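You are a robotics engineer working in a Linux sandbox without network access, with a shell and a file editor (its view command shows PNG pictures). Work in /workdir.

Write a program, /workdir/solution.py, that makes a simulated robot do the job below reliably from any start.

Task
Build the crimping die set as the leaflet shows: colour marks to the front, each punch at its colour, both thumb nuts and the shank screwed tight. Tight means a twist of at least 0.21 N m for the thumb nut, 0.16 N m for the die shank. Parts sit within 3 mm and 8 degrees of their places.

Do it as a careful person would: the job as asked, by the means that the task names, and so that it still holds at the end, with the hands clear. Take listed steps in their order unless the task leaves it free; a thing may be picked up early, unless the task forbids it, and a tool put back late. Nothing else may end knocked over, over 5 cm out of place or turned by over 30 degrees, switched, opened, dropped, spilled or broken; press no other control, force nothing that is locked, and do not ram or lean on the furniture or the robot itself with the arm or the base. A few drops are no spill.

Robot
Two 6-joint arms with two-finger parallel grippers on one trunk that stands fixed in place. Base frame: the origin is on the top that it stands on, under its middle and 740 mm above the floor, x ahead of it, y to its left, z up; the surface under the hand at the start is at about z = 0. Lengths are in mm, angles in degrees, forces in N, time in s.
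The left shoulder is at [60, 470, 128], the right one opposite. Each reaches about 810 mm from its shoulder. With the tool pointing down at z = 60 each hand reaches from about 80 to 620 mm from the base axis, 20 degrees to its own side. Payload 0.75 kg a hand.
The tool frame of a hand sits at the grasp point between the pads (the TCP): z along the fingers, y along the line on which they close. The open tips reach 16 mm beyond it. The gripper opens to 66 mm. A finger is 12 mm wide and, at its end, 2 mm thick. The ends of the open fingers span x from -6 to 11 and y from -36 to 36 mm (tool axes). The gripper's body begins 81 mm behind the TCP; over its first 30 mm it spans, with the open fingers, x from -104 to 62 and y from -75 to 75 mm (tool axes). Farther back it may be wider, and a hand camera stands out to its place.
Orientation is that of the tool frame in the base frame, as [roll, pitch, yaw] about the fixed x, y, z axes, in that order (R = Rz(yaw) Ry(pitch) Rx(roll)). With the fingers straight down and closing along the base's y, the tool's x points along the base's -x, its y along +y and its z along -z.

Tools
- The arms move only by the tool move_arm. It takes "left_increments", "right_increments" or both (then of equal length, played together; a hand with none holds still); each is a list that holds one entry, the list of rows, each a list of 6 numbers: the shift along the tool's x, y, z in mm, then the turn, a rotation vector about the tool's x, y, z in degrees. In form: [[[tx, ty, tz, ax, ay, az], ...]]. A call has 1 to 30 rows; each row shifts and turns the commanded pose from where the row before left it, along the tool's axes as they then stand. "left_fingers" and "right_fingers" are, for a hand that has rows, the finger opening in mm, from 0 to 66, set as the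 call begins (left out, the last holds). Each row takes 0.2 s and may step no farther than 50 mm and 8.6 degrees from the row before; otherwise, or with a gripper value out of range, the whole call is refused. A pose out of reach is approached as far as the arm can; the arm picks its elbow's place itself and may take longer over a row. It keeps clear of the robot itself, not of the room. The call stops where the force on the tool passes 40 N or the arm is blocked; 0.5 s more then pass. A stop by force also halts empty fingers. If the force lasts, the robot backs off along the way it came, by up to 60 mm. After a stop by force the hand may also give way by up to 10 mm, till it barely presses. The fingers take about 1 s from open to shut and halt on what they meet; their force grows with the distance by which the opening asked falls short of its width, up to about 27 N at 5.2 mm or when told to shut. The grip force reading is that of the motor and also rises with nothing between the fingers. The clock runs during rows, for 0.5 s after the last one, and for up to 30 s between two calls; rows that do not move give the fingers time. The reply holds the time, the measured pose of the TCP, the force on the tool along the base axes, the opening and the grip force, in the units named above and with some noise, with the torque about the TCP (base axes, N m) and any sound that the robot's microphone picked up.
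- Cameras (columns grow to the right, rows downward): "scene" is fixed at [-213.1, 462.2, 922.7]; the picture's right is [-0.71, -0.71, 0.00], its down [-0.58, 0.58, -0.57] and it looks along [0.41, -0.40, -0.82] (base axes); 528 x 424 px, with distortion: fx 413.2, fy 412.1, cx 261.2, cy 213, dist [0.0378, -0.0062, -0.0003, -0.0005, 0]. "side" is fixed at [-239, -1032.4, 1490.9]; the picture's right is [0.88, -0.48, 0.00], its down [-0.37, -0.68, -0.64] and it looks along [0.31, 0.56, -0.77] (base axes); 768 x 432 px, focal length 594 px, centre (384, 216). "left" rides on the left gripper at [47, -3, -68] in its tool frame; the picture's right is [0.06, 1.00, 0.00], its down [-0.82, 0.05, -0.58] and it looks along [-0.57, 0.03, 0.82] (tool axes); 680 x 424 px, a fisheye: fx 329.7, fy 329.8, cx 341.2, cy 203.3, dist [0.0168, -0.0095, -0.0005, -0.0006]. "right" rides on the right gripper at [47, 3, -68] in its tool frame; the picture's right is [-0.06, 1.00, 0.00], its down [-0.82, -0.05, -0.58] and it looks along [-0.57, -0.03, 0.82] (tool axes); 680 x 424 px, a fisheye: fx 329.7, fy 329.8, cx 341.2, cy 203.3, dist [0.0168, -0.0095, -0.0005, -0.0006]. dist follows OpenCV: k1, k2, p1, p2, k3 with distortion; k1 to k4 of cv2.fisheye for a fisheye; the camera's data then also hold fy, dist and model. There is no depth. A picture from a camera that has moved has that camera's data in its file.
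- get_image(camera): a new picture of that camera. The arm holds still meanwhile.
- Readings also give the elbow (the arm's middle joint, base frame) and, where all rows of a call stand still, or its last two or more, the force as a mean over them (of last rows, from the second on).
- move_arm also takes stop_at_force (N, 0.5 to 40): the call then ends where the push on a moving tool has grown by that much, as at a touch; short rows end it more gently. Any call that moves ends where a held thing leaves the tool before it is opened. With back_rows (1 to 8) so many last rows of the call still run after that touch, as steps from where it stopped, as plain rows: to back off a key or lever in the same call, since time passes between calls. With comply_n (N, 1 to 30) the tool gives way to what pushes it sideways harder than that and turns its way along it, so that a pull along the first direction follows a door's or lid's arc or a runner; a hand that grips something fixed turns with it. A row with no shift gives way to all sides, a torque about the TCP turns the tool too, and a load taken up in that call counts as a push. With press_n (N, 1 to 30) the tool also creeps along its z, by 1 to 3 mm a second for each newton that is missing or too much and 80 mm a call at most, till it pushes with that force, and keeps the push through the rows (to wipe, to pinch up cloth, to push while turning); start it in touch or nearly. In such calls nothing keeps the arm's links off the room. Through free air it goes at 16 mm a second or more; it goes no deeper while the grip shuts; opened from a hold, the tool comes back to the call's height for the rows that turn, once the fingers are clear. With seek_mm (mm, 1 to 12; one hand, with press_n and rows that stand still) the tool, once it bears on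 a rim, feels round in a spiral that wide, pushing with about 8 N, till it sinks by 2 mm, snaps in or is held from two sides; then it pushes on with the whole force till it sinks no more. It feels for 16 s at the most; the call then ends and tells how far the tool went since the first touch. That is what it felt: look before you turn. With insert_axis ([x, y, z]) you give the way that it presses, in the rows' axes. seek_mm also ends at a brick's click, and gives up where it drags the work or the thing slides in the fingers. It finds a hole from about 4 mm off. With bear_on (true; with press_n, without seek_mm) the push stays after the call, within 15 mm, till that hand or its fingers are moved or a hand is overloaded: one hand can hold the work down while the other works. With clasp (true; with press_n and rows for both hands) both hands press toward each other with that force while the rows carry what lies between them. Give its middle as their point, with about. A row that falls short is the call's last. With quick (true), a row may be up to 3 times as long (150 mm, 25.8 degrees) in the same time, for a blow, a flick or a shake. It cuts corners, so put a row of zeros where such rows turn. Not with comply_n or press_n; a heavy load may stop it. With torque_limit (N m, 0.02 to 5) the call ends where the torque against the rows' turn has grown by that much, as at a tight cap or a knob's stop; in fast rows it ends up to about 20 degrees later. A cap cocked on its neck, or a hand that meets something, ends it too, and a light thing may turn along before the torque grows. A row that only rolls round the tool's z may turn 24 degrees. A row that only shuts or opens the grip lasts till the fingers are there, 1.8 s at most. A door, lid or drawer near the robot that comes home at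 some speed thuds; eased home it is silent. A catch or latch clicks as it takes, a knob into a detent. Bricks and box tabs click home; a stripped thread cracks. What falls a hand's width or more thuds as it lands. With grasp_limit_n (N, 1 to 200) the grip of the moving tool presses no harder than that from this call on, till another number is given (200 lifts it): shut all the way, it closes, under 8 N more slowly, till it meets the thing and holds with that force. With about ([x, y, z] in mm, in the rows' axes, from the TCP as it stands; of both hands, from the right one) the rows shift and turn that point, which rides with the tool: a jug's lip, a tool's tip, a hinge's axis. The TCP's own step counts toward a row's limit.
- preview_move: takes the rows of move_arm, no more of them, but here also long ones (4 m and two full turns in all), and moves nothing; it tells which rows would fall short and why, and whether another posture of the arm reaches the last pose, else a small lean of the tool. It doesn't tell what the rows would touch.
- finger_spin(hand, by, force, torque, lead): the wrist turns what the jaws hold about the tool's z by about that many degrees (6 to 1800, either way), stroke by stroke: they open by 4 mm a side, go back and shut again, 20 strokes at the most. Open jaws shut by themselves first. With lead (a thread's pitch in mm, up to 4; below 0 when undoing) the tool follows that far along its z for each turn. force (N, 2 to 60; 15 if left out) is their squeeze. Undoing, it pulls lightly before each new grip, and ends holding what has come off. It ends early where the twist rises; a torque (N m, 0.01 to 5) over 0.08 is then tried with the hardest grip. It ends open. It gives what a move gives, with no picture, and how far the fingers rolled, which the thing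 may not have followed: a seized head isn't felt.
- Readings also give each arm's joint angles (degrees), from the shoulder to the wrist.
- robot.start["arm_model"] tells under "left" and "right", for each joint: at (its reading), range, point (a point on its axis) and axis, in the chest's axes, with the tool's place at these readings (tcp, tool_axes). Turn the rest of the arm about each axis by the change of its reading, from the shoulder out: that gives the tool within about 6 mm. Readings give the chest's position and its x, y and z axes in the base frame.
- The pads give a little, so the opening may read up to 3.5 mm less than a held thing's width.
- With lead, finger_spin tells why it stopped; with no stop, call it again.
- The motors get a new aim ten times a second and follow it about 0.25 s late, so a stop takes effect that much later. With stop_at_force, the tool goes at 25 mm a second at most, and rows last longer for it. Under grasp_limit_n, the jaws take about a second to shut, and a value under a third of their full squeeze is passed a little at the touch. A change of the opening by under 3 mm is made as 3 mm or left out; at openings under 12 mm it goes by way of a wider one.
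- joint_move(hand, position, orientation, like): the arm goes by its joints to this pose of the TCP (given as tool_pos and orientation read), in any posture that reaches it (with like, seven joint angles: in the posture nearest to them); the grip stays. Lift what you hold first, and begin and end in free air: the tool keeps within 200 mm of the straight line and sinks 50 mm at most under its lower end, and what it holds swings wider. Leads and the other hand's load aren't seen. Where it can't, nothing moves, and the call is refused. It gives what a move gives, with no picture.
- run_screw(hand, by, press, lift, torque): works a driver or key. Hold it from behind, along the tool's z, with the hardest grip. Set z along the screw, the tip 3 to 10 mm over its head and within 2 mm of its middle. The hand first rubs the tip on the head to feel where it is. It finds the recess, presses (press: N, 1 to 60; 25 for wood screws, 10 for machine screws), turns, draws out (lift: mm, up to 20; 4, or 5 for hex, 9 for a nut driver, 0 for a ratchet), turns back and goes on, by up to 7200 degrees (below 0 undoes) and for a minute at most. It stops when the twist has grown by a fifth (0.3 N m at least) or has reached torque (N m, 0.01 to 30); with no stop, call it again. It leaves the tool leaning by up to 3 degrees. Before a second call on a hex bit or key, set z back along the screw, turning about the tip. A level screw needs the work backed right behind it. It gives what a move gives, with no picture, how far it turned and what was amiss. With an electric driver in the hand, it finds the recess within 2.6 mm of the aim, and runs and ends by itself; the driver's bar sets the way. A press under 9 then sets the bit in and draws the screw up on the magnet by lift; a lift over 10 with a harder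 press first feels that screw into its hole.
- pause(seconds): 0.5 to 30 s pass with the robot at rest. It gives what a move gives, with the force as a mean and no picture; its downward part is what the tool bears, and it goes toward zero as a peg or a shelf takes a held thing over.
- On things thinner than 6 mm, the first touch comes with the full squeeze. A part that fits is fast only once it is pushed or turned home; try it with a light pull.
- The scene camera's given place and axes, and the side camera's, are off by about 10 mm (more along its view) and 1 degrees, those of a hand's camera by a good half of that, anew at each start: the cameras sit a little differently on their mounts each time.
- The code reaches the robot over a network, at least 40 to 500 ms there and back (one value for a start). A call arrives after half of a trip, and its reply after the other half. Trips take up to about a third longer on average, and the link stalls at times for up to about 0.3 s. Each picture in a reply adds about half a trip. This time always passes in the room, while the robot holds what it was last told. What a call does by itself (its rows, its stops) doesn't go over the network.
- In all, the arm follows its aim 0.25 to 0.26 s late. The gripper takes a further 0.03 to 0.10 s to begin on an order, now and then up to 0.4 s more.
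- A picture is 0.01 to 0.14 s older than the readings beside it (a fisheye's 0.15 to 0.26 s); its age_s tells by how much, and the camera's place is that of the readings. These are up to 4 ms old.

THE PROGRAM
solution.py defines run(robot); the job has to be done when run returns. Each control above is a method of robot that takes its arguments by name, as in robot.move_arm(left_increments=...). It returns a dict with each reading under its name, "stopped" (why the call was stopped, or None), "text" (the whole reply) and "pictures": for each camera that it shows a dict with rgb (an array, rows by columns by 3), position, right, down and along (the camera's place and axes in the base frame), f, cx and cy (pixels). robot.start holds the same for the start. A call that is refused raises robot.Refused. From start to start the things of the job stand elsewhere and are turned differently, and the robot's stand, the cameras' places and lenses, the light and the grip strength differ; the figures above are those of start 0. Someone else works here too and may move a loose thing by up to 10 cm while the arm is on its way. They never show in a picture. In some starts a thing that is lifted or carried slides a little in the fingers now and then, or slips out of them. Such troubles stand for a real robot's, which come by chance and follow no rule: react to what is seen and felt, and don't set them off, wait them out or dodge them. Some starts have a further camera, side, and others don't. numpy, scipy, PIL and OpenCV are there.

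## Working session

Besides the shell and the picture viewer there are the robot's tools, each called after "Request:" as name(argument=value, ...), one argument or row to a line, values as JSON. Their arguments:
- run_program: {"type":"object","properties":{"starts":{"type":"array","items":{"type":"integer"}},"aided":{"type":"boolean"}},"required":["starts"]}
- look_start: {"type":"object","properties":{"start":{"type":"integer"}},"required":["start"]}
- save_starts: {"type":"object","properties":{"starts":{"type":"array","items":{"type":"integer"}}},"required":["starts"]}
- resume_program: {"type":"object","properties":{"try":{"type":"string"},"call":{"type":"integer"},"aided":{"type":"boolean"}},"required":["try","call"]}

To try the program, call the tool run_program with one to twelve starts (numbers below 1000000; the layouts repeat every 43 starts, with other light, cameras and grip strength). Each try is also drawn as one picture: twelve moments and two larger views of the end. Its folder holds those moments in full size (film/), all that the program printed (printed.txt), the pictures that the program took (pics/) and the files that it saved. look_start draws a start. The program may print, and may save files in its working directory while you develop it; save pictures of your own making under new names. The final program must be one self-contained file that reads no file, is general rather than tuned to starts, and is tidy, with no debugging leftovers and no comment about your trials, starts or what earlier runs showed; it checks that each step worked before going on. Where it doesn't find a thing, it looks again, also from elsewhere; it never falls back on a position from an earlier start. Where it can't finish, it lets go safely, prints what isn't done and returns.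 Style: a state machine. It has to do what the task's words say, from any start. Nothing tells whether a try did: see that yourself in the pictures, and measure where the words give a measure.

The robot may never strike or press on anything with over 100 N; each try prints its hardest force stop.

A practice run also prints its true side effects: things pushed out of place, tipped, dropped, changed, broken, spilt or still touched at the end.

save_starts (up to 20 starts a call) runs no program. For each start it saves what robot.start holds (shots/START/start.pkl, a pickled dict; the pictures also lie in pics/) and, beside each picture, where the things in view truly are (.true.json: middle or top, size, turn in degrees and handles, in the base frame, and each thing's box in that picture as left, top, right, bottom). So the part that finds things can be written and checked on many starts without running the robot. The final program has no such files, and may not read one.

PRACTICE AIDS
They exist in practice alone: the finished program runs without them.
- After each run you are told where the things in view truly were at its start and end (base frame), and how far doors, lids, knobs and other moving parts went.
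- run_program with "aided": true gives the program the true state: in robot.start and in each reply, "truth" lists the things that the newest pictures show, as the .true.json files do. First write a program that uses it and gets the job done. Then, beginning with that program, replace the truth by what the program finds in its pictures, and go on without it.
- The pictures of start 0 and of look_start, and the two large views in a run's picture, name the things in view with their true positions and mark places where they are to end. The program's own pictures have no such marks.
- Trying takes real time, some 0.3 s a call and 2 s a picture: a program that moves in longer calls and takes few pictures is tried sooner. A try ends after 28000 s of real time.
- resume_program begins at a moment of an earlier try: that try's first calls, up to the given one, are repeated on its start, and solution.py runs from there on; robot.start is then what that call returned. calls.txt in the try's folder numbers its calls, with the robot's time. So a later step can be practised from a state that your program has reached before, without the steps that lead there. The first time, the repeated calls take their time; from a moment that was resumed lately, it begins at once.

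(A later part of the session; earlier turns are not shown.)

```bash
cd /workdir; cat src/8_cell.py
```

```text
# ---------------------------------------------------------------- looking and getting about

SURVEY_SPOTS = ((230, 350), (400, 350), (520, 300), (500, 90), (370, 110), (230, 100), (80, 110), (90, 280))


def finger_offset(view):
    """Where, within 16 mm of their supposed place, the dark fingers stand out best from the picture."""
    edges, bright = finger_edges(view.gap).edges, cv2.GaussianBlur(view.lab[..., 0], (0, 0), 2)
    pixels, normals = view.image_edges(view.tool, edges[:, :3], edges[:, 3:])
    middles = np.repeat(pixels.reshape(2, -1, 2).mean(1), len(pixels) // 2, axis=0)
    outward = normals * np.sign(((pixels - middles) * normals).sum(1, keepdims=True))
    offsets = np.array(list(product(np.arange(-16, 17, 1.6), repeat=3)))
    pixels = project(apply(inverse(view.arm.mount), edges[:, :3] + offsets[:, None]))
    contrast = sample(bright, pixels + 5 * outward) - sample(bright, pixels - 5 * outward)
    return offsets[np.clip(contrast, -15, 15).mean(1).argmax()]


def guess_shoe(view, assembly, covers):
    """Looks for the shoe by its colour and edges, without a hint of its place."""
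    likeness, best = view.likeness("shoe"), Fit(np.eye(4))
    for middle, _, _ in view.blobs(likeness, 1500)[:2]:
        x, y, _ = view.ground(middle, SHOE_TOP)
        options = [view.overlap(likeness, SHOE_BLOCK, on_table(x, y, yaw), 40) for yaw in range(0, 180, 6)]
        score, place = max(options, key=lambda option: option[0])
        if score > 0.2:
            place = view.overlap(likeness, SHOE_BLOCK, place, 10)[1]
            fit = view.fit(assembly, place, covers, (25, 25, 25, 6, 6, 6), (9, 7, 5, 4, 3, 2, 1.5, 1.2, 1.2))
            best = max(best, fit, key=lambda fit: fit.support * fit.count)
    return best


def locate_shoe(view, assembly, shoe, covers):
    """Fits the shoe where it was; failing that, shifted and turned from there, or wherever its colour is."""
    def fitted(start):
        return view.fit(assembly, start, covers, (8, 8, 3, 1, 1, 5), (7, 5, 4, 3, 2, 1.5, 1.2, 1.2))

    fits = [fitted(shoe)]
    if fits[0].support < 0.65:
        guess = guess_shoe(view, assembly, covers).pose
        fits.append(fitted(guess @ about_z(180 * (guess[:3, 0] @ shoe[:3, 0] < 0))))
        fits += [fitted(view.slide(assembly, shoe @ about_z(turn), covers, 60)) for turn in range(-24, 25, 6)]
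    return max(fits, key=lambda fit: fit.support)


def front_vote(view, shoe):
    """How much brighter the place of the shoe's white front mark is than the place opposite."""
    spots = apply(shoe, [FRONT_MARK, np.multiply(FRONT_MARK, (-1, -1, 1))])
    pixels = view.pixels(spots)
    if not (in_picture(pixels) * sample(view.open_pixels, pixels)).all() or SHOE.moved(shoe).hides(view.camera[:3, 3], spots + (0, 0, 3), 2).any():
        return 0.0
    front, back = sample(cv2.GaussianBlur(view.lab[..., 0], (0, 0), 1.5), pixels)
    return front - back


class Cell:
    """Both arms at the bench, one working at a time, and what is in the working hand."""

    def __init__(self, robot):
        self.arms = [Arm(robot, "right"), Arm(robot, "left")]
        self.bench = Bench()
        self.arm = self.arms[1]
        self.load = None            # the part in the hand
        self.held = np.eye(4)       # its pose in the tool frame

    def use(self, arm):
        if arm is not self.arm:
            self.park()
            self.arm = arm

    def park(self):
        self.travel(shift(330, SHOULDER[self.arm.side][1], 230) @ pointing_down(0), OPEN)

    def cloud(self):
        """Points over the hand and its load, in the tool frame."""
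        if self.load:
            return np.vstack([gripper_cloud(self.arm.gap), apply(self.held, self.load.kind.shape.cloud)])
        return np.vstack([gripper_cloud(OPEN), gripper_cloud(min(self.arm.gap, 40))])

    def travel(self, goal, opening=None):
        arm = self.arm
        if not arm.aim_known:
            arm.regain_aim()
        arm.sweep(route(arm, goal, self.bench.obstacles() + KEEP_OUT, self.cloud()), None if self.load else opening, 0.7 if self.load else 1)

    def get_clear(self, over_table=58):
        """Rises straight up until the hand and its load are over what stands around them."""
        lowest = min(apply(self.arm.tool, self.cloud()), key=lambda point: point[2])
        height = (PILLAR_TOP + 10 if self.bench.by_shoe(lowest, 5) else over_table) - lowest[2]
        if height > 0:
            self.arm.rise(height, step=8)

    def view_of(self, arm, target, distances=(350, 420), leans=(-12, 0, 12), past=Shape(), unlike=()):
        """Takes a picture from the handiest viewpoint that sees the target past a shape and unlike other pictures; or None."""
        def effort(option):
            tool, distance, lean = option
            likeness = max((unit(target - view.camera[:3, 3]) @ unit(target - (tool @ arm.mount)[:3, 3]) for view in unlike), default=0)
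            moving = abs(arm.joints_for(tool) - arm.joints) @ (1, 1, 1, 0.7, 0.7, 0.4) / 4
            return moving + 40 * distances.index(distance) + 25 * leans.index(lean) + 900 * max(0, likeness - 0.6)

        target, obstacles, cloud = np.array(target, float), self.bench.obstacles(), self.cloud()
        for tool, _, _ in sorted(viewpoints(arm, target, distances, leans), key=effort):
            if free_space(obstacles, cloud, tool) > TRAVEL_MARGIN + 5 and not past.hides((tool @ arm.mount)[:3, 3], target[None], grow=6).any():
                self.use(arm)
                self.travel(tool, OPEN)
                return arm.look()
        return None

    def look_for(self, part, spot, leans):
        """Looks for a missing part on the table about a spot; tells whether it is there."""
        view = self.view_of(self.nearest_arm(spot), spot, (250, 300, 360, 420), leans)
        if view:
            self.bench.update([view], any_way=[part.kind])
        return part.rest is not None and self.inspect(part)

    def views_around(self, target, arms, distances, past=Shape()):
        """Pictures of the target from different sides, one by each of these arms, past a shape if that can be."""
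        views, leans = [], (22, 10, 34, -5)
        for arm in arms:
            view = self.view_of(arm, target, distances, leans, past, views) or self.view_of(arm, target, distances, leans, unlike=views)
            views += [view] * bool(view)
        if not views:
            raise Trouble("no camera gets a view of the place")
        return views

    def inspect(self, part):
        """Looks at a part on the table from two sides to tell how it lies; tells whether it is there."""
        target, known = np.r_[part.place[:2, 3], 12], self.bench.obstacles(part)
        views = self.views_around(target, [self.nearest_arm(target)] * 2, (170, 210, 260, 320, 400), known)
        inspection = Inspection(part.kind, views, known, self.bench.lookalikes(part))
        options = list(inspection.on_table(target))
        if len(views) > 1 and all(option.score < 0.5 for option in options):
            options += inspection.tumbled(target, 50)
        note("identify", part.kind.name, [v.n for v in inspection.views], [(o.rest.name, round(float(o.score), 2)) for o in sorted(options, key=lambda o: -o.score)[:14:2]])  #D
        return self.take_best(part, options, 0.33)

    def inspect_shoe(self, part, seats):
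        """Looks from all round for a part in one of these seats, on the shoe or against it; tells whether it is there."""
        bench = self.bench
        target = bench.shoe[:3, 3] + (0, 0, 45)
        arms = sorted(self.arms, key=lambda arm: arm is not self.arm)
        views = self.views_around(target, [arm for arm in arms for _ in range(3 if arm is self.nearest_arm(target) else 2)], (240, 290, 340))
        for view in views:
            fit = locate_shoe(view, bench.assembly(), bench.shoe, view.covers())
            if fit.support > 0.35:
                view.correction = bench.shoe @ inverse(fit.pose)
        inspection = Inspection(part.kind, views, bench.obstacles(part), bench.lookalikes(part))
        options = list(inspection.seated(bench.shoe @ seat for seat in seats))
        if all(option.score < 0.5 for option in options):
            options += inspection.tumbled(target, 150)
        note("on shoe", part.kind.name, [v.n for v in inspection.views], [(o.rest.name, round(float(o.score), 2), apply(inverse(self.bench.shoe) @ o.pose, (0, 0, o.kind.height / 2)), o.pose[:3, 2]) for o in sorted(options, key=lambda o: -o.score)[:3]])  #D
        return self.take_best(part, options, 0.4)

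    @staticmethod
    def take_best(part, options, least):
        best = max(options, key=lambda option: option.score, default=Part(part.kind))
        part.rest, part.place = (best.rest, best.place) if best.score > least else (None, part.place)
        return part.rest is not None

    def nearest_arm(self, point):
        return min(self.arms, key=lambda arm: norm(point[:2] - SHOULDER[arm.side][:2]))

    def survey(self):
        """Pictures of the whole table."""
        views = (self.view_of(arm, (x, np.copysign(y, SHOULDER[arm.side][1]), 0)) for arm in self.arms for x, y in SURVEY_SPOTS)
        return [view for view in views if view]

    def covers(self, view):
        """The fingers and their load."""
        return view.covers() + self.load.kind.shape.moved(view.tool @ self.held) if self.load else view.covers()

    def sight_fingers(self, arm, views):
        """Finds how the camera sits on the hand, from the mean of its pictures, in which only the fingers are sharp."""
        view = View(arm, np.mean([view.rgb for view in views if view.arm is arm], axis=0))
        tool = view.tool
        fit = view.fit(finger_edges(view.gap), tool, Shape(), (12, 12, 12, 0.7, 0.7, 0.7), (6, 4, 3, 2, 1.5, 1.2), tool @ shift(*finger_offset(view)))
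        note("fingers", arm.side, fit.support, twist(inverse(tool) @ fit.pose))  #D
        if fit.support < 0.6:
            raise Trouble(f"the {arm.side} camera does not show its fingers")
        arm.note_sighting(view, "fingers", fit)
        calibrate([arm], np.eye(4))

    def sight_shoe(self, view):
        """Adds the shoe in this picture to the calibration; tells whether it was seen well."""
        shoe, covers = self.bench.shoe, view.covers()
        fit = view.fit(SHOE, shoe, covers, (15, 15, 15, 4, 4, 4), (5, 4, 3, 2, 1.5, 1.2, 1.2), view.slide(SHOE, shoe, covers, 24))
        if fit.support < 0.8 and (guess := guess_shoe(view, SHOE, covers)).support > fit.support and apart(guess.pose, shoe) < 90:
            place = guess.pose @ about_z(180 * (guess.pose[:3, 0] @ shoe[:3, 0] < 0))
            fit = view.fit(SHOE, place, covers, (15, 15, 15, 4, 4, 4), (1.5, 1.2))
        note("shoe", view.n, view.arm.side, fit.support, fit.count, twist(inverse(shoe) @ fit.pose))  #D
        if fit.support > 0.7 and fit.count > 150:
            view.arm.note_sighting(view, "shoe", fit)
            self.bench.shoe = calibrate(self.arms, shoe)
            return True
        return False

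    def circle_shoe(self, arm):
        """Pictures of the shoe from postures that differ as much as they can."""
        obstacles, cloud = self.bench.obstacles(), gripper_cloud(OPEN)
        options = [(arm.joints_for(tool), tool, distance)
                   for tool, distance, _ in viewpoints(arm, self.bench.shoe[:3, 3] + (0, 0, 30), (250, 300, 360, 440), (-25, -10, 5, 20, 35))
                   if tool[2, 3] > 150 and free_space(obstacles, cloud, tool, 60) > 50]
        if not options:
            raise Trouble(f"the {arm.side} camera cannot get a view of the shoe")
        chosen = [min(options, key=lambda option: option[2] + abs(option[0][3:] - (0, 70, 0)).sum())]
        for _ in range(7):
            chosen.append(max(options, key=lambda option: min(norm((option[0] - q) * (1, 1, 1, 1, 1, 0.6)) for q, _, _ in chosen) - option[2] / 6))
        self.use(arm)
        while chosen:
            _, tool, _ = chosen.pop(int(np.argmin([abs(q - arm.joints).max() for q, _, _ in chosen])))
            self.travel(tool)
            yield arm.look()

    def calibrate_on_shoe(self, survey):
        """Finds the shoe, the arms' errors and the shoe's front; gives the pictures taken for it."""
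        bluest = sorted(survey, key=lambda view: -view.likeness("shoe").sum())[:5]
        fit = max((guess_shoe(view, SHOE, view.covers()) for view in bluest), key=lambda fit: fit.support * fit.count)
        if fit.support < 0.55:
            raise Trouble("the shoe was not found")
        self.bench.shoe = on_table(*fit.pose[:2, 3], heading(fit.pose))
        views, missed = [], []
        for arm in self.arms[::-1]:
            for view in self.circle_shoe(arm):
                views.append(view)
                if not self.sight_shoe(view):
                    missed.append(view)
        for view in survey + missed:
            if in_picture(view.pixels(self.bench.shoe[:3, 3]), 40):
                self.sight_shoe(view)
        if min(len(arm.sightings) for arm in self.arms) < 4:
            raise Trouble("the shoe was not seen well enough to calibrate the arms")
        votes = [front_vote(view, self.bench.shoe) for view in views]
        note("front", np.array(votes))  #D
        if sum(votes) < 0:
            self.bench.shoe = self.bench.shoe @ about_z(180)
            for arm in self.arms:
                arm.sightings.clear()
        return views

    def sight_part(self, view, part):
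        """Refines the place of a part on the table; tells whether it is there."""
        kind, rest = part.kind, part.rest
        covers = view.covers() + self.bench.obstacles(part)
        score, place = view.overlap(view.likeness(kind.colour), rest.patch, part.place, 24)
        fits = [fit_lying(view, kind, rest, start, covers) for start in (part.place, place, view.slide(rest.shape, part.place, covers, 16))]
        fit = max(fits, key=lambda fit: fit.support)
        note("  part", view.n, kind.name, rest.name, score, fit.support, fit.count, twist(inverse(part.place) @ fit.pose))  #D
        FITS.append(("part", view.n, kind.name, rest.name, fit.pose @ rest.part, fit.support))  #D
        if fit.support < 0.35 or score + 1.5 * fit.support < 1.15:
            return False
        part.place = levelled(fit.pose)
        return True

    def sight_load(self, view):
        """Refines how the part sits between the fingers, where it may have slid or tipped; tells whether it may be there."""
        def fitted(change, doubt=0.0):
            fit = view.fit(shape, place @ change, covers, (3, 0.6, 3, 1.5, 3, 1.5), (5, 3, 2, 1.5, 1.2, 1.2))
            return fit.support + 0.7 * view.contrast(kind.colour, patch, fit.pose) - doubt, fit

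        kind, pinch = self.load.kind, shift(*TIP - (0, 0, 4))
        shape, patch = (shape.moved(inverse(pinch) @ self.held) for shape in (kind.shape, kind.patch or kind.shape))
        place, covers = view.tool @ pinch, view.covers() + self.bench.assembly().moved(self.bench.shoe)
        options = [fitted(np.eye(4))]
        if options[0][1].count < 15:
            note("  load hidden", view.n)  #D
            return True
        if options[0][1].support < 0.6:
            options += [fitted(shift(*way * length), 0.12) for way in (-place[2, :3], np.eye(3)[2]) for length in (-6, -3, 2, 4, 6, 8, 10, 13)]
            tilts = (-14, -7, 7, 14) if options[0][1].count >= 20 else ()
            options += [fitted(pose((x, 0, z), (0, tilt, 0)), 0.33) for x, z, tilt in product((0, -3, 3), (0, 5), tilts)]
        score, best = max(options, key=lambda option: option[0])
        note("  load", view.n, options[0][0], options[0][1].support, score, best.support, best.count, twist(inverse(place) @ best.pose))  #D
        FITS.append(("load", view.n, kind.name, None, best.pose @ inverse(pinch) @ self.held, best.support))  #D
        if best.support < 0.25 or max(score - 0.3, best.support) < 0.42:
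            return False
        self.held = pinch @ inverse(place) @ best.pose @ inverse(pinch) @ self.held
        return True

    def sight_assembly(self, view, shoe, without=None):
        """The shoe's pose as this picture shows it, starting from a guess."""
        assembly, covers = self.bench.assembly(without), self.covers(view)
        if without:
            covers += without.shape.moved(shoe)
        doubt = 3, 3, 2, 0.5, 0.5, 1.5
        fit = view.fit(assembly, shoe, covers, doubt, (4, 3, 2, 1.5, 1.2, 1.2))
        if fit.support < 0.6:
            fit = max(fit, view.fit(assembly, view.slide(assembly, shoe, covers, 30), covers, doubt), key=lambda fit: fit.support)
        note("  shoe", view.n, fit.support, fit.count, twist(inverse(shoe) @ fit.pose))  #D
        FITS.append(("shoe", view.n, [(p.kind.name, p.place) for p in self.bench.parts if p.step and p is not without], None, fit.pose, fit.support))  #D
        if fit.support < 0.35:
            return None
        self.bench.shoe = on_table(*fit.pose[:2, 3], heading(fit.pose))
        return fit.pose

    def sight_seated(self, view, shoe, part, doubt):
        """Fits one part on the shoe; the fit's pose is in the shoe's frame."""
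        shape, place = part.kind.shape, shoe @ part.place
        covers = self.covers(view) + self.bench.assembly(part).moved(shoe)
        starts = place, view.slide(shape, place, covers, 10)
        fit = max((view.fit(shape, place, covers, doubt, (3, 2, 1.5, 1.2, 1.2), start) for start in starts), key=lambda fit: fit.support)
        FITS.append(("seated", view.n, part.kind.name, shoe @ part.place, fit.pose, fit.support))  #D
        fit.pose = inverse(shoe) @ fit.pose
        note("  seated", view.n, part.kind.name, fit.support, fit.count, twist(inverse(part.step.seat) @ fit.pose)[:5])  #D
        return fit

    def is_other_plate(self, view, kind, placed):
        """Whether what was taken for the top plate is too bright for it: the punch plate under it has the same outline."""
        if kind is not TOP_PLATE:
            return False
        points = apply(placed, [(x, y, 10) for x in range(-60, 61, 8) for y in range(-18, 19, 6)])
        pixels = view.pixels(points)
        shown = in_picture(pixels) & ~view.covers().hides(view.camera[:3, 3], points)
        note("  black", sample(view.likeness(kind.colour), pixels[shown]).mean(), shown.sum())  #D
        return sample(view.likeness(kind.colour), pixels[shown]).sum() < 0.6 * shown.sum()

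    def find_shoe_again(self):
        """Looks for the shoe from farther off, where it was and anywhere else in the picture; gives its pose."""
        bench = self.bench
        for arm, leans in product([self.arm] if self.load else sorted(self.arms, key=lambda arm: arm is not self.arm), ((0, -12), (12, 24))):
            if view := self.view_of(arm, bench.shoe[:3, 3] + (0, 0, 30), (300, 360, 430), leans):
                fit = locate_shoe(view, bench.assembly(), bench.shoe, self.covers(view))
                note("  shoe again", view.n, fit.support, fit.count, twist(inverse(bench.shoe) @ fit.pose))  #D
                if fit.support > 0.45:
                    bench.shoe = on_table(*fit.pose[:2, 3], heading(fit.pose))
                    return bench.shoe
        raise Trouble("the shoe was not found again")
```

```bash
cd /workdir; cat src/9_job.py
```

```text
# ---------------------------------------------------------------- the job

TRIES, RELAYS = 7, 8        # setbacks, and moves by way of the table, allowed within one step of the leaflet
SEARCH_LEANS = (-12, 0, 12), (22, 12, 0), (6, 18, -12)
STROKE = 114.0              # how far the wrist turns either way when it screws: as much as one call can watch
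SPARE_TORQUE = 0.11         # applied beyond what counts as tight, in N m


class Job:
    """The state machine. Each state is a method that returns the next state, or raises Trouble."""

    def __init__(self, robot):
        self.cell = Cell(robot)
        self.bench = self.cell.bench
        self.step = self.part = self.move = None
        self.seat = None            # the part's pose on the shoe that is aimed at
        self.shoe = None            # the shoe's pose as the working arm last saw it
        self.setbacks = self.relays = 0
        self.refused = []           # postures that did not work
        self.tight = set()
        self.idle_torque = 0.1      # what the wrist reads while it turns freely

    @property
    def arm(self):
        return self.cell.arm

    def open_steps(self):
        done = [part.step for part in self.bench.parts if part.step]
        return [step for step in STEPS if step not in done or (step.torque and step not in self.tight)]

    def run(self, state):
        while state:
            note(f"== {state.__name__} t={self.arm.t:.0f} calls={CALLS[0]}"); snapshot(self, state)  #D
            try:
                state = state()
            except Exception as trouble:        # whatever went wrong, the hands are to end safe and clear
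                if not isinstance(trouble, Trouble): note("TROUBLE CRASH", __import__("traceback").format_exc())  #D
                print(f"{state.__name__}: {trouble}")
                note("TROUBLE", trouble); self.troubles = getattr(self, "troubles", 0) + 1  #D
                if self.troubles > STOP_AFTER: break  #D
                self.setbacks += 1
                state = None if state == self.finish else self.recover if self.setbacks <= TRIES else self.finish
        missing = [step.kind.name for step in self.open_steps()]
        print("Not done: " + ", ".join(missing) if missing else "The die set is built.")

    def survey(self):
        cell, bench = self.cell, self.bench
        views = cell.survey()
        for arm in cell.arms:
            arm.sightings.clear()
            cell.sight_fingers(arm, views)
        bare, seen = bare_table(views + cell.calibrate_on_shoe(views))
        leaflet = find_leaflet(bare, seen)
        if leaflet is not None:
            bench.leaflet = leaflet_shape().moved(leaflet)
        bench.bare, self.shoe = bare, bench.shoe
        bench.update(views)
        note("memory", __import__("resource").getrusage(0).ru_maxrss // 1024)  #D
        pickle.dump((self.bench.shoe, {a.side: a.errors for a in cell.arms}), open("cal.pkl", "wb"))  #D
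        return self.choose

    def choose(self):
        """Picks the next part and plans its move; like parts may take each other's seats."""
        steps = sorted(self.open_steps(), key=lambda step: not (self.part and self.part.step is step))
        if not steps:
            return self.finish
        if STOP_AT == len(STEPS) - len(steps): return None  #D
        self.step = steps[0]
        if self.part and self.part.step is self.step:
            return self.return_to_thread
        parts = [part for part in self.bench.loose if part.kind is self.step.kind]
        if not parts or any(part.searches < 2 for part in self.bench.missing):
            return self.search
        parts = [part for part in parts if self.bench.by_shoe(part.pose[:3, 3], 8)] or parts
        options = [(self.planner(part, step).plan(), part, step) for part in parts for step in steps if step.kind is part.kind]
        options = [option for option in options if option[0]]
        if not options and (self.refused or not all(part.cramped for part in parts)):
            self.refused.clear()
            for part in parts:
                part.cramped = True
            return self.choose
        options = options or self.clearing(parts)
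        if not options:
            raise Trouble(f"no way to move the {self.step.kind.name}")
        self.move, self.part, self.step = min(options, key=lambda option: option[0].cost)
        self.seat = inverse(self.bench.shoe) @ self.move.target
        note("plan", self.part.kind.name, self.part.rest.name, self.part.place[:2, 3], self.move.arm.side, self.move.cost, self.move.rest and self.move.rest.name, self.move.target[:3, 3], self.move.arm.joints_for(self.move.target @ self.move.grasp))  #D
        return self.approach

    def planner(self, part, step, *ignored):
        return Planner(self.cell.arms, self.bench, part, step, self.refused, ignored)

    def clearing(self, blocked):
        """A move that takes away a neighbour that is in the way of one of the blocked parts, best one that alone is."""
        options = []
        for part in blocked:
            spaces = {other: other.shape.clearance(part.shape.cloud, 90) for other in self.bench.loose if other is not part and other.kind is not RACK}
            near = [other for other, space in spaces.items() if space < 90]
            if near and self.planner(part, self.step, *near).plan():
                options += [(self.planner(part, self.step, other).plan() is None, spaces[other], other, part) for other in near]
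        for _, _, other, part in sorted(options, key=lambda option: option[:2]):
            if move := self.planner(other, self.step).put_aside(part):
                return [(move, other, self.step)]
        return []

    def search(self):
        """Looks for a missing part: where it was last known to be, on the shoe, and then over the whole table.

        Each search looks at another slant. A part that is not due yet is left for later after two of them.
        """
        part = min(self.bench.missing, key=lambda part: (min(part.searches, 2), part.kind is not self.step.kind))
        leans = SEARCH_LEANS[part.searches % len(SEARCH_LEANS)]
        spots = [] if part.place is None else list(part.place[:2, 3] + ((0, 0), (-90, 0), (0, 110), (90, 0), (0, -110)))
        spots.insert(1 if spots and self.bench.by_shoe(part.place[:3, 3], 40) else len(spots), None)
        seats = [shift(z=z) @ step.seat for step in self.open_steps() if step.kind is part.kind is self.step.kind
                 for z in np.linspace(0, THREAD_LENGTH, 3 if step.torque else 1)]
        for spot in spots + [(x, side * y) for side in (-1, 1) for x, y in SURVEY_SPOTS]:
            if self.cell.inspect_shoe(part, seats) if spot is None else self.cell.look_for(part, np.r_[spot, 0.0], leans):
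                part.searches = 0
                return self.take_in(part)
        part.searches += 1
        raise Trouble(f"the {part.kind.name} was not found")

    def take_in(self, part):
        """A part that was found may have fallen into a seat that is due."""
        placed = inverse(self.bench.shoe) @ part.pose
        for step in self.open_steps():
            if step.kind is part.kind is self.step.kind and step.holds(placed):
                self.part, self.step, self.seat = part, step, step.seat @ about_z(heading(placed))
                part.step, part.rest, part.place = step, None, shift(z=THREAD_LENGTH * bool(step.torque)) @ self.seat
                return self.choose if step.torque else self.next_step
        return self.choose

    def next_step(self):
        self.setbacks, self.relays, self.refused = 0, 0, []
        self.arm.aim_known = False
        return self.choose

    def approach(self):
        """Brings the open fingers over the part, and looks twice that it lies as planned."""
        cell, part, move = self.cell, self.part, self.move
        planned, opening = part.pose, spans(part, move.grasp)[1]
        hover = shift(z=HOVER) @ planned @ move.grasp
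        cell.use(move.arm)
        cell.travel(hover, OPEN if KEEP_OUT.clearance(apply(hover, gripper_cloud(OPEN))) > 20 else opening)
        if not cell.sight_part(self.arm.look(), part):
            part.rest = None
            raise Trouble(f"the {part.kind.name} is not where it was")
        change = twist(inverse(planned) @ part.pose)
        if norm(change[:3]) > 9 or norm(change[3:]) > 12:
            raise Trouble(f"the {part.kind.name} lies otherwise than planned")
        over = np.vstack(part.shape.corners)[:, 2].max() - apply(part.pose @ move.grasp, TIP)[2] + 4
        self.arm.close_in(shift(z=over + 7) @ part.pose @ move.grasp, tolerance=2, opening=opening)
        if not cell.sight_part(self.arm.look(), part):
            raise Trouble(f"the {part.kind.name} is no longer seen under the fingers")
        self.arm.close_in(shift(z=over) @ part.pose @ move.grasp)
        return self.grasp

    def refuse(self):
        """Notes that the part could not be taken like this; its place is to be found anew."""
        self.refused.append((self.arm.side, self.arm.joints))
        self.part.rest = None

    def grasp(self):
        arm, part = self.arm, self.part
        width, opening = spans(part, self.move.grasp)
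        left = arm.lower(part.pose @ self.move.grasp, lambda left: 6 if left > 8 else 3, force=6)
        if left > 3.5:
            self.refuse()
            raise Trouble(f"the fingers met something beside the {part.kind.name}")
        arm.set_fingers(0)
        note("  gap", arm.friction * 10, arm.gap, width, arm.grip, twist(inverse(part.pose @ self.move.grasp) @ arm.tool))  #D
        if not -4.5 < arm.gap - width < 1.5:
            arm.set_fingers(opening)
            self.refuse()
            raise Trouble(f"the fingers did not close on the {part.kind.name}")
        held = inverse(arm.tool) @ part.pose
        planned = inverse(self.move.grasp)
        planned[[0, 2], 3] = held[[0, 2], 3]
        self.cell.load, self.cell.held, arm.weight = part, planned, part.kind.weight
        part.place, part.rest = part.pose, None
        return self.lift

    def lift(self):
        if self.part.kind in PUNCHES:
            self.arm.rise(30, step=6)
        else:
            self.arm.rise(8)
        self.cell.get_clear(0)
        self.arm.rise(35)
        self.check_load(self.arm.look())
        return self.set_down if self.move.rest else self.align

    def check_load(self, view):
        if self.arm.gap < 3 or not self.cell.sight_load(view):
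            raise Trouble(f"the {self.part.kind.name} is not seen between the fingers")

    def set_down(self):
        """Sets the held part on the table. If it is unclear how it hangs in the fingers, it is then looked for there."""
        cell, arm, part, move = self.cell, self.arm, self.part, self.move
        cell.travel(shift(z=55) @ move.target @ inverse(cell.held))
        if arm.gap < 3:
            raise Trouble(f"the {part.kind.name} has left the fingers")
        seen = cell.sight_load(arm.look())
        goal, middle = move.target @ inverse(cell.held), apply(cell.held, (0, 0, part.kind.height / 2))
        left = arm.lower(shift(z=-4) @ goal, lambda left: 7 if left > 16 and seen else 2.5, force=4, points=middle) - 4
        if left > 8.5 and seen:
            self.bench.rule_out(move.target[:3, 3])
            raise Trouble(f"the {part.kind.name} met something over the table")
        self.let_go()
        part.rest, part.place, part.cramped = move.rest if seen else None, move.place, False
        self.back_off(50)
        self.relays += 1
        if self.relays > RELAYS:
            raise Trouble(f"the {self.step.kind.name} gets no nearer to its seat")
        return self.choose

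    def let_go(self, by=None):
        """Opens the fingers by so much, or as far as there is room."""
        arm, obstacles = self.arm, self.bench.obstacles(self.part)
        arm.weight = 0.0
        arm.relax()
        roomy = (by for by in (26, 21, 16) if obstacles.clearance(apply(arm.tool, gripper_cloud(arm.gap + by)) + (0, 0, 3)) > 3)
        arm.set_fingers(arm.gap + (by or next(roomy, 11)))
        self.cell.load = None

    def back_off(self, height):
        self.arm.rise(16, step=8)
        self.arm.rise(height - 16)

    def seat_tool(self):
        """The tool's pose that would put the held part in its seat."""
        return self.shoe @ self.seat @ inverse(self.cell.held)

    def feet(self):
        """Points of the held part that have to be right for it to go in, in the tool frame."""
        reach = 0.75 * self.part.kind.shape.bounds[:, 1, 0].max() * bool(self.part.kind.period)
        return apply(self.cell.held, [(-reach, 0, 0), (reach, 0, 0)])

    def sight_shoe(self, view, without=None):
        self.shoe = self.cell.sight_assembly(view, self.shoe, without)
        if self.shoe is None:
            raise Trouble("the shoe is not where it was")

    def sight_seat(self):
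        """Takes a picture, and measures in it both the held part and its seat."""
        cell, view = self.cell, self.arm.look()
        self.check_load(view)
        self.sight_shoe(view)
        for host in (part for part in self.bench.parts if part.kind is self.step.host):
            fit = cell.sight_seated(view, self.shoe, host, (0.7, 0.7, 0.7, 0.4, 0.4, 0.5))
            if fit.support > 0.5:
                self.shoe = self.shoe @ fit.pose @ inverse(host.place)

    def peek_at_seat(self, over):
        """A plate hides the shoe from the hand's camera: the seat is measured from either side of it."""
        cell, shoes = self.cell, []
        obstacles, cloud = self.bench.obstacles(), cell.cloud()
        for side in (1, -1):
            back, across = unit(over[:3, 0] * (1, 1, 0)), side * over[:3, 1] * (1, 1, 0)
            tools = [shift(*a * back + b * across) @ over for a, b in ((55, 65), (25, 65), (55, 45), (0, 60), (90, 45))]
            tool = next((tool for tool in tools if self.arm.room(tool) > 1 and free_space(obstacles, cloud, tool) > 10), None)
            if tool is not None:
                cell.travel(tool)
                self.sight_seat()
                shoes.append(self.shoe)
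        if not shoes:
            raise Trouble("there is no room to look past the plate")
        self.shoe = shoes[0] @ untwist(twist(inverse(shoes[0]) @ shoes[-1]) / 2)

    def align(self):
        """Brings the held part over its seat, looking from ever nearer."""
        cell, arm, step = self.cell, self.arm, self.step
        self.shoe = self.bench.shoe
        heights = np.linspace(max(PILLAR_TOP + 8 - step.seat[2, 3], step.entry + 32), step.entry + ENTRY_HOVER, 6)
        height = next((z for z in heights if arm.room(shift(z=z) @ self.seat_tool()) > 1), heights[-1])
        hidden = step.kind in PLATES
        sight = (lambda: self.check_load(arm.look())) if hidden else self.sight_seat
        if hidden:
            self.peek_at_seat(shift(z=min(height, step.entry + 22)) @ self.seat_tool())
        cell.travel(shift(z=height) @ self.seat_tool())
        if DROP and not getattr(self.part, "dropped", 0) and step.kind not in (PUNCH_PLATE, TOP_PLATE) and STEPS.index(step) in DROP:  #D
            self.part.dropped = 1; r = np.random.default_rng(int(arm.t * 10)); arm.nudge(shift(*r.normal(size=2) * r.choice([4, 25]), 8) @ arm.tool); arm.set_fingers(arm.gap + 12); arm.set_fingers(0); self.troubles = getattr(self, "troubles", 0) - 1; raise Trouble("DROP " + step.kind.name)  #D
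        sight()
        arm.close_in(shift(z=max(step.entry + 5, step.snug + 11)) @ self.seat_tool(), self.feet(), tolerance=1.5)
        if step.snug + 13 < step.entry:
            if arm.lower(shift(z=step.snug + 11) @ self.seat_tool(), lambda left: 7, force=5, points=self.feet()) > 4:
                raise Trouble(f"the {step.kind.name} does not go over the pillar's end")
        sight()
        arm.close_in(shift(z=step.snug + (4 if step.kind is PUNCH_PLATE else 2.5)) @ self.seat_tool(), self.feet(), tolerance=0.5)
        return self.insert

    def push_in(self, force):
        """Lowers the held part until it bears on something; gives how far it then is beside its seat and over it."""
        arm, step = self.arm, self.step
        arm.lower(shift(z=-3) @ self.seat_tool(), lambda left: FINE_STEP if left > step.snug else 3 if left < 11 or step.torque else 7,
                  force=force, points=self.feet(), guided=step.snug - 3)
        self.cell.sight_load(arm.look())
        note("  left", *arm.miss(self.seat_tool(), self.feet()))  #D
        return arm.miss(self.seat_tool(), self.feet())

    def insert(self):
        """Lowers the part into its seat, or onto its thread. Where it sticks, the hand pushes harder or rubs it about.

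        The punch plate is rubbed in at once: it would tip in the fingers if only one of its holes found its bush.
        """
        step, left, drift = self.step, 0.0, np.zeros(2)
        home, force = (THREAD_LENGTH + 3.5, 4) if step.torque else (step.drop + 3, 7)
        for rubbing in (step.kind is PUNCH_PLATE, True, True):
            if rubbing:
                height, radius = (step.snug + 0.5, 3.7) if step.kind in PLATES else (left, 3)
                drift = np.clip(self.arm.rub(shift(*-drift, height - 4) @ self.seat_tool(), radius), -3.5, 3.5)
                note("  rub", *self.arm.miss(self.seat_tool(), self.feet()), drift)  #D
            aside, left = self.push_in(force)
            if home < left < step.snug - 0.3:
                aside, left = self.push_in(force + 4)
            if left <= home or aside > 5:
                break
        if aside > 5 or left > max(home, min(8, step.snug - 4)):
            raise Trouble(f"the {step.kind.name} sticks {aside:.0f} mm beside its seat and {left:.0f} mm over it")
        return self.start_thread if step.torque else self.release

    def start_thread(self):
        """Gives the part its first turn while it is still pressed onto the stud."""
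        arm, part = self.arm, self.part
        arm.roll(min(150, arm.joints[5] + 120), down=0.5, torque_limit=0.2)
        self.let_go(14)
        part.step, part.place = self.step, shift(z=THREAD_LENGTH) @ self.seat
        return self.run_down

    def around_thread(self):
        """The tool's pose in which the fingers lie around the part on its thread, rolled as they are."""
        tool = levelled(self.arm.tool @ about_x(180)) @ about_x(180)
        height = max(self.part.place[2, 3], self.step.seat[2, 3] + 3) + self.part.kind.pinch + TIP[2]
        tool[:3, 3] = apply(self.shoe, np.r_[self.step.seat[:2, 3], height])
        return tool

    def return_to_thread(self):
        """Brings an open hand back to a part that is on its thread but not tight yet."""
        cell, part, move = self.cell, self.part, self.planner(self.part, self.step).rejoin()
        if not move:
            self.refused.clear()
            raise Trouble(f"no way to reach the {part.kind.name} on its thread")
        cell.use(move.arm)
        self.shoe = self.bench.shoe
        cell.travel(shift(z=part.kind.height + 10) @ move.target @ move.grasp, part.kind.width + 16)
        if not self.sight_thread():
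            part.step, part.place = None, move.target
            raise Trouble(f"the {part.kind.name} is not on its thread")
        self.arm.close_in(shift(z=part.kind.height - part.kind.pinch + 6) @ self.around_thread())
        self.arm.lower(self.around_thread(), lambda left: 4, force=5)
        return self.run_down

    def sight_thread(self):
        """Measures how far the part on the thread still is from its seat; tells whether it is seen there."""
        cell, part, view = self.cell, self.part, self.arm.look()
        self.sight_shoe(view, without=part)
        fit = cell.sight_seated(view, self.shoe, part, (0.7, 0.7, 3, 1, 1, 1))
        risen = fit.pose[2, 3] > part.place[2, 3] + 3
        if fit.support > (0.6 if risen else 0.3):
            part.place = shift(z=np.clip(fit.pose[2, 3] - self.seat[2, 3], 0, THREAD_LENGTH)) @ self.seat
        return fit.support > 0.3

    def regrip(self, angle):
        """Turns the open hand to this angle, centres it on the part and shuts it."""
        arm, kind = self.arm, self.part.kind
        arm.roll(angle)
        goal = self.around_thread()
        for _ in range(4):
            aside, over = arm.miss(goal, (0, 0, 8))
            if aside < 1 and abs(over) < 1.8:
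                break
            arm.nudge(goal)
        if max(np.abs(arm.miss(goal, (0, 0, 8)))) > 4:
            raise Trouble(f"the fingers do not get around the {kind.name}")
        arm.set_fingers(0)
        note("  regrip", *arm.miss(goal, (0, 0, 8)), arm.gap, arm.force)  #D
        if abs(arm.gap - kind.width) > 2.5:
            self.let_go(14)
            raise Trouble(f"the fingers did not close on the {kind.name}")

    def run_down(self):
        """Screws the part down, stroke by stroke, until it starts to resist."""
        arm, part = self.arm, self.part
        for _ in range(16):
            arm.roll(0)
            self.sight_thread()
            self.regrip(-STROKE)
            lead = THREAD_PITCH * STROKE / 180
            free = arm.roll(STROKE, down=lead + 1, torque_limit=0.15)
            note("  stroke", free, arm.joints[5], arm.torque[2], arm.gap, arm.force)  #D
            resisting = not free or arm.torque[2] > self.idle_torque + 0.1
            if not resisting:
                self.idle_torque = 0.7 * self.idle_torque + 0.3 * arm.torque[2]
            self.let_go(14)
            if resisting:
                return self.tighten
            part.place = shift(z=-lead) @ part.place
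        raise Trouble(f"the {part.kind.name} does not come to its seat")

    def twist_up(self):
        """Turns on in small steps, never back, until the twist is safely over what is asked or the fingers slip."""
        arm, gap, twists = self.arm, self.arm.gap, [0.0]
        while max(twists) - 0.15 < twists[-1] < self.step.torque + SPARE_TORQUE and arm.gap > gap - 1.2 and len(twists) < 22:
            arm.roll(arm.aim[5] + 3.5)
            twists.append(arm.torque[2] - self.idle_torque)
        note("  tighten", self.idle_torque, np.array(twists) * 10, gap, arm.gap, arm.force)  #D
        arm.set_fingers(arm.gap + 14)
        arm.relax()
        return max(twists)

    def tighten(self):
        step = self.step
        for angle in (0, 11, -17, 28):
            self.arm.roll(angle)
            self.sight_thread()
            self.regrip(angle)
            reached = self.twist_up()
            if reached < 0.08:
                return self.run_down
            if self.part.place[2, 3] > self.seat[2, 3] + 4.2:
                raise Trouble(f"the {step.kind.name} jams before its seat")
            if reached > step.torque + 0.75 * SPARE_TORQUE:
                self.tight.add(step)
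                self.part.place = self.seat
                self.back_off(45)
                return self.verify
        raise Trouble(f"the fingers slip on the {step.kind.name}")

    def release(self):
        part = self.part
        self.let_go()
        part.step, part.place = self.step, self.seat
        self.back_off(45)
        return self.verify

    def verify(self):
        """Checks that the part sits in its seat: from where the hand is, then also from elsewhere."""
        cell, part, agreeing, expected = self.cell, self.part, 0, 0
        target = apply(self.shoe @ self.seat, (0, 0, part.kind.height / 2))
        for leans in (None, (15, 25), (-12, 0)):
            view = cell.view_of(self.arm, target, (170, 210, 260), leans) if leans else self.arm.look()
            shoe = view and cell.sight_assembly(view, self.bench.shoe, without=part)
            if shoe is not None:
                fit = cell.sight_seated(view, shoe, part, (1.5, 1.5, 3, 3, 3, 3))
                off = twist(inverse(self.seat) @ fit.pose)
                placed = norm(off[:2]) < 3.2 and -4 < off[2] < (5.5 if self.step.torque else 4) and norm(off[3:]) < 7
                agreeing += fit.support * fit.count * (placed and not cell.is_other_plate(view, part.kind, shoe @ fit.pose))
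                expected += fit.count
                if agreeing > 0.45 * expected + 4:
                    self.shoe = shoe
                    return self.next_step
        self.tight.discard(self.step)
        part.step, part.place, self.shoe = None, self.bench.shoe @ self.seat, None
        raise Trouble(f"the {part.kind.name} is not seen in its seat")

    def recover(self):
        """Gets the hand clear after a setback, and works out what is in it."""
        cell, arm, part = self.cell, self.arm, self.part
        if self.bench.bare is None:
            return self.survey
        if "out of reach" in arm.text or "robot's body" in arm.text:
            self.refused.append((arm.side, arm.joints))
        arm.set_fingers(arm.opening)
        if cell.load and arm.gap < 3:
            part.place, cell.load, arm.weight = arm.tool @ cell.held, None, 0.0
            note("LOST", part.kind.name, part.place[:3, 3], apply(inverse(self.bench.shoe), part.place[:3, 3]))  #D
        cell.get_clear()
        arm.aim_known = False
        if self.shoe is None:
            self.shoe = cell.find_shoe_again()
        if not cell.load:
            return self.choose
        return self.put_down if self.move.rest or (self.setbacks % 3 == 0 and part.kind not in PUNCHES) else self.align

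    def put_down(self):
        """Plans to set the held part on the table, so that it can be taken anew."""
        move = self.planner(self.part, self.step).put_down(self.arm, inverse(self.cell.held))
        if not move:
            raise Trouble(f"no place to put the {self.part.kind.name} down")
        self.move = move
        return self.set_down

    def finish(self):
        """Sets down whatever is still in the hand, and takes the hands clear."""
        if self.cell.load:
            try:
                self.cell.get_clear()
                self.put_down()()
            except Trouble:
                self.arm.lower(shift(z=-400) @ self.arm.tool, lambda left: 6, force=4)
                self.let_go()
        self.cell.get_clear()
        self.cell.park()


def run(robot):
    job = Job(robot)
    job.run(job.survey)
```

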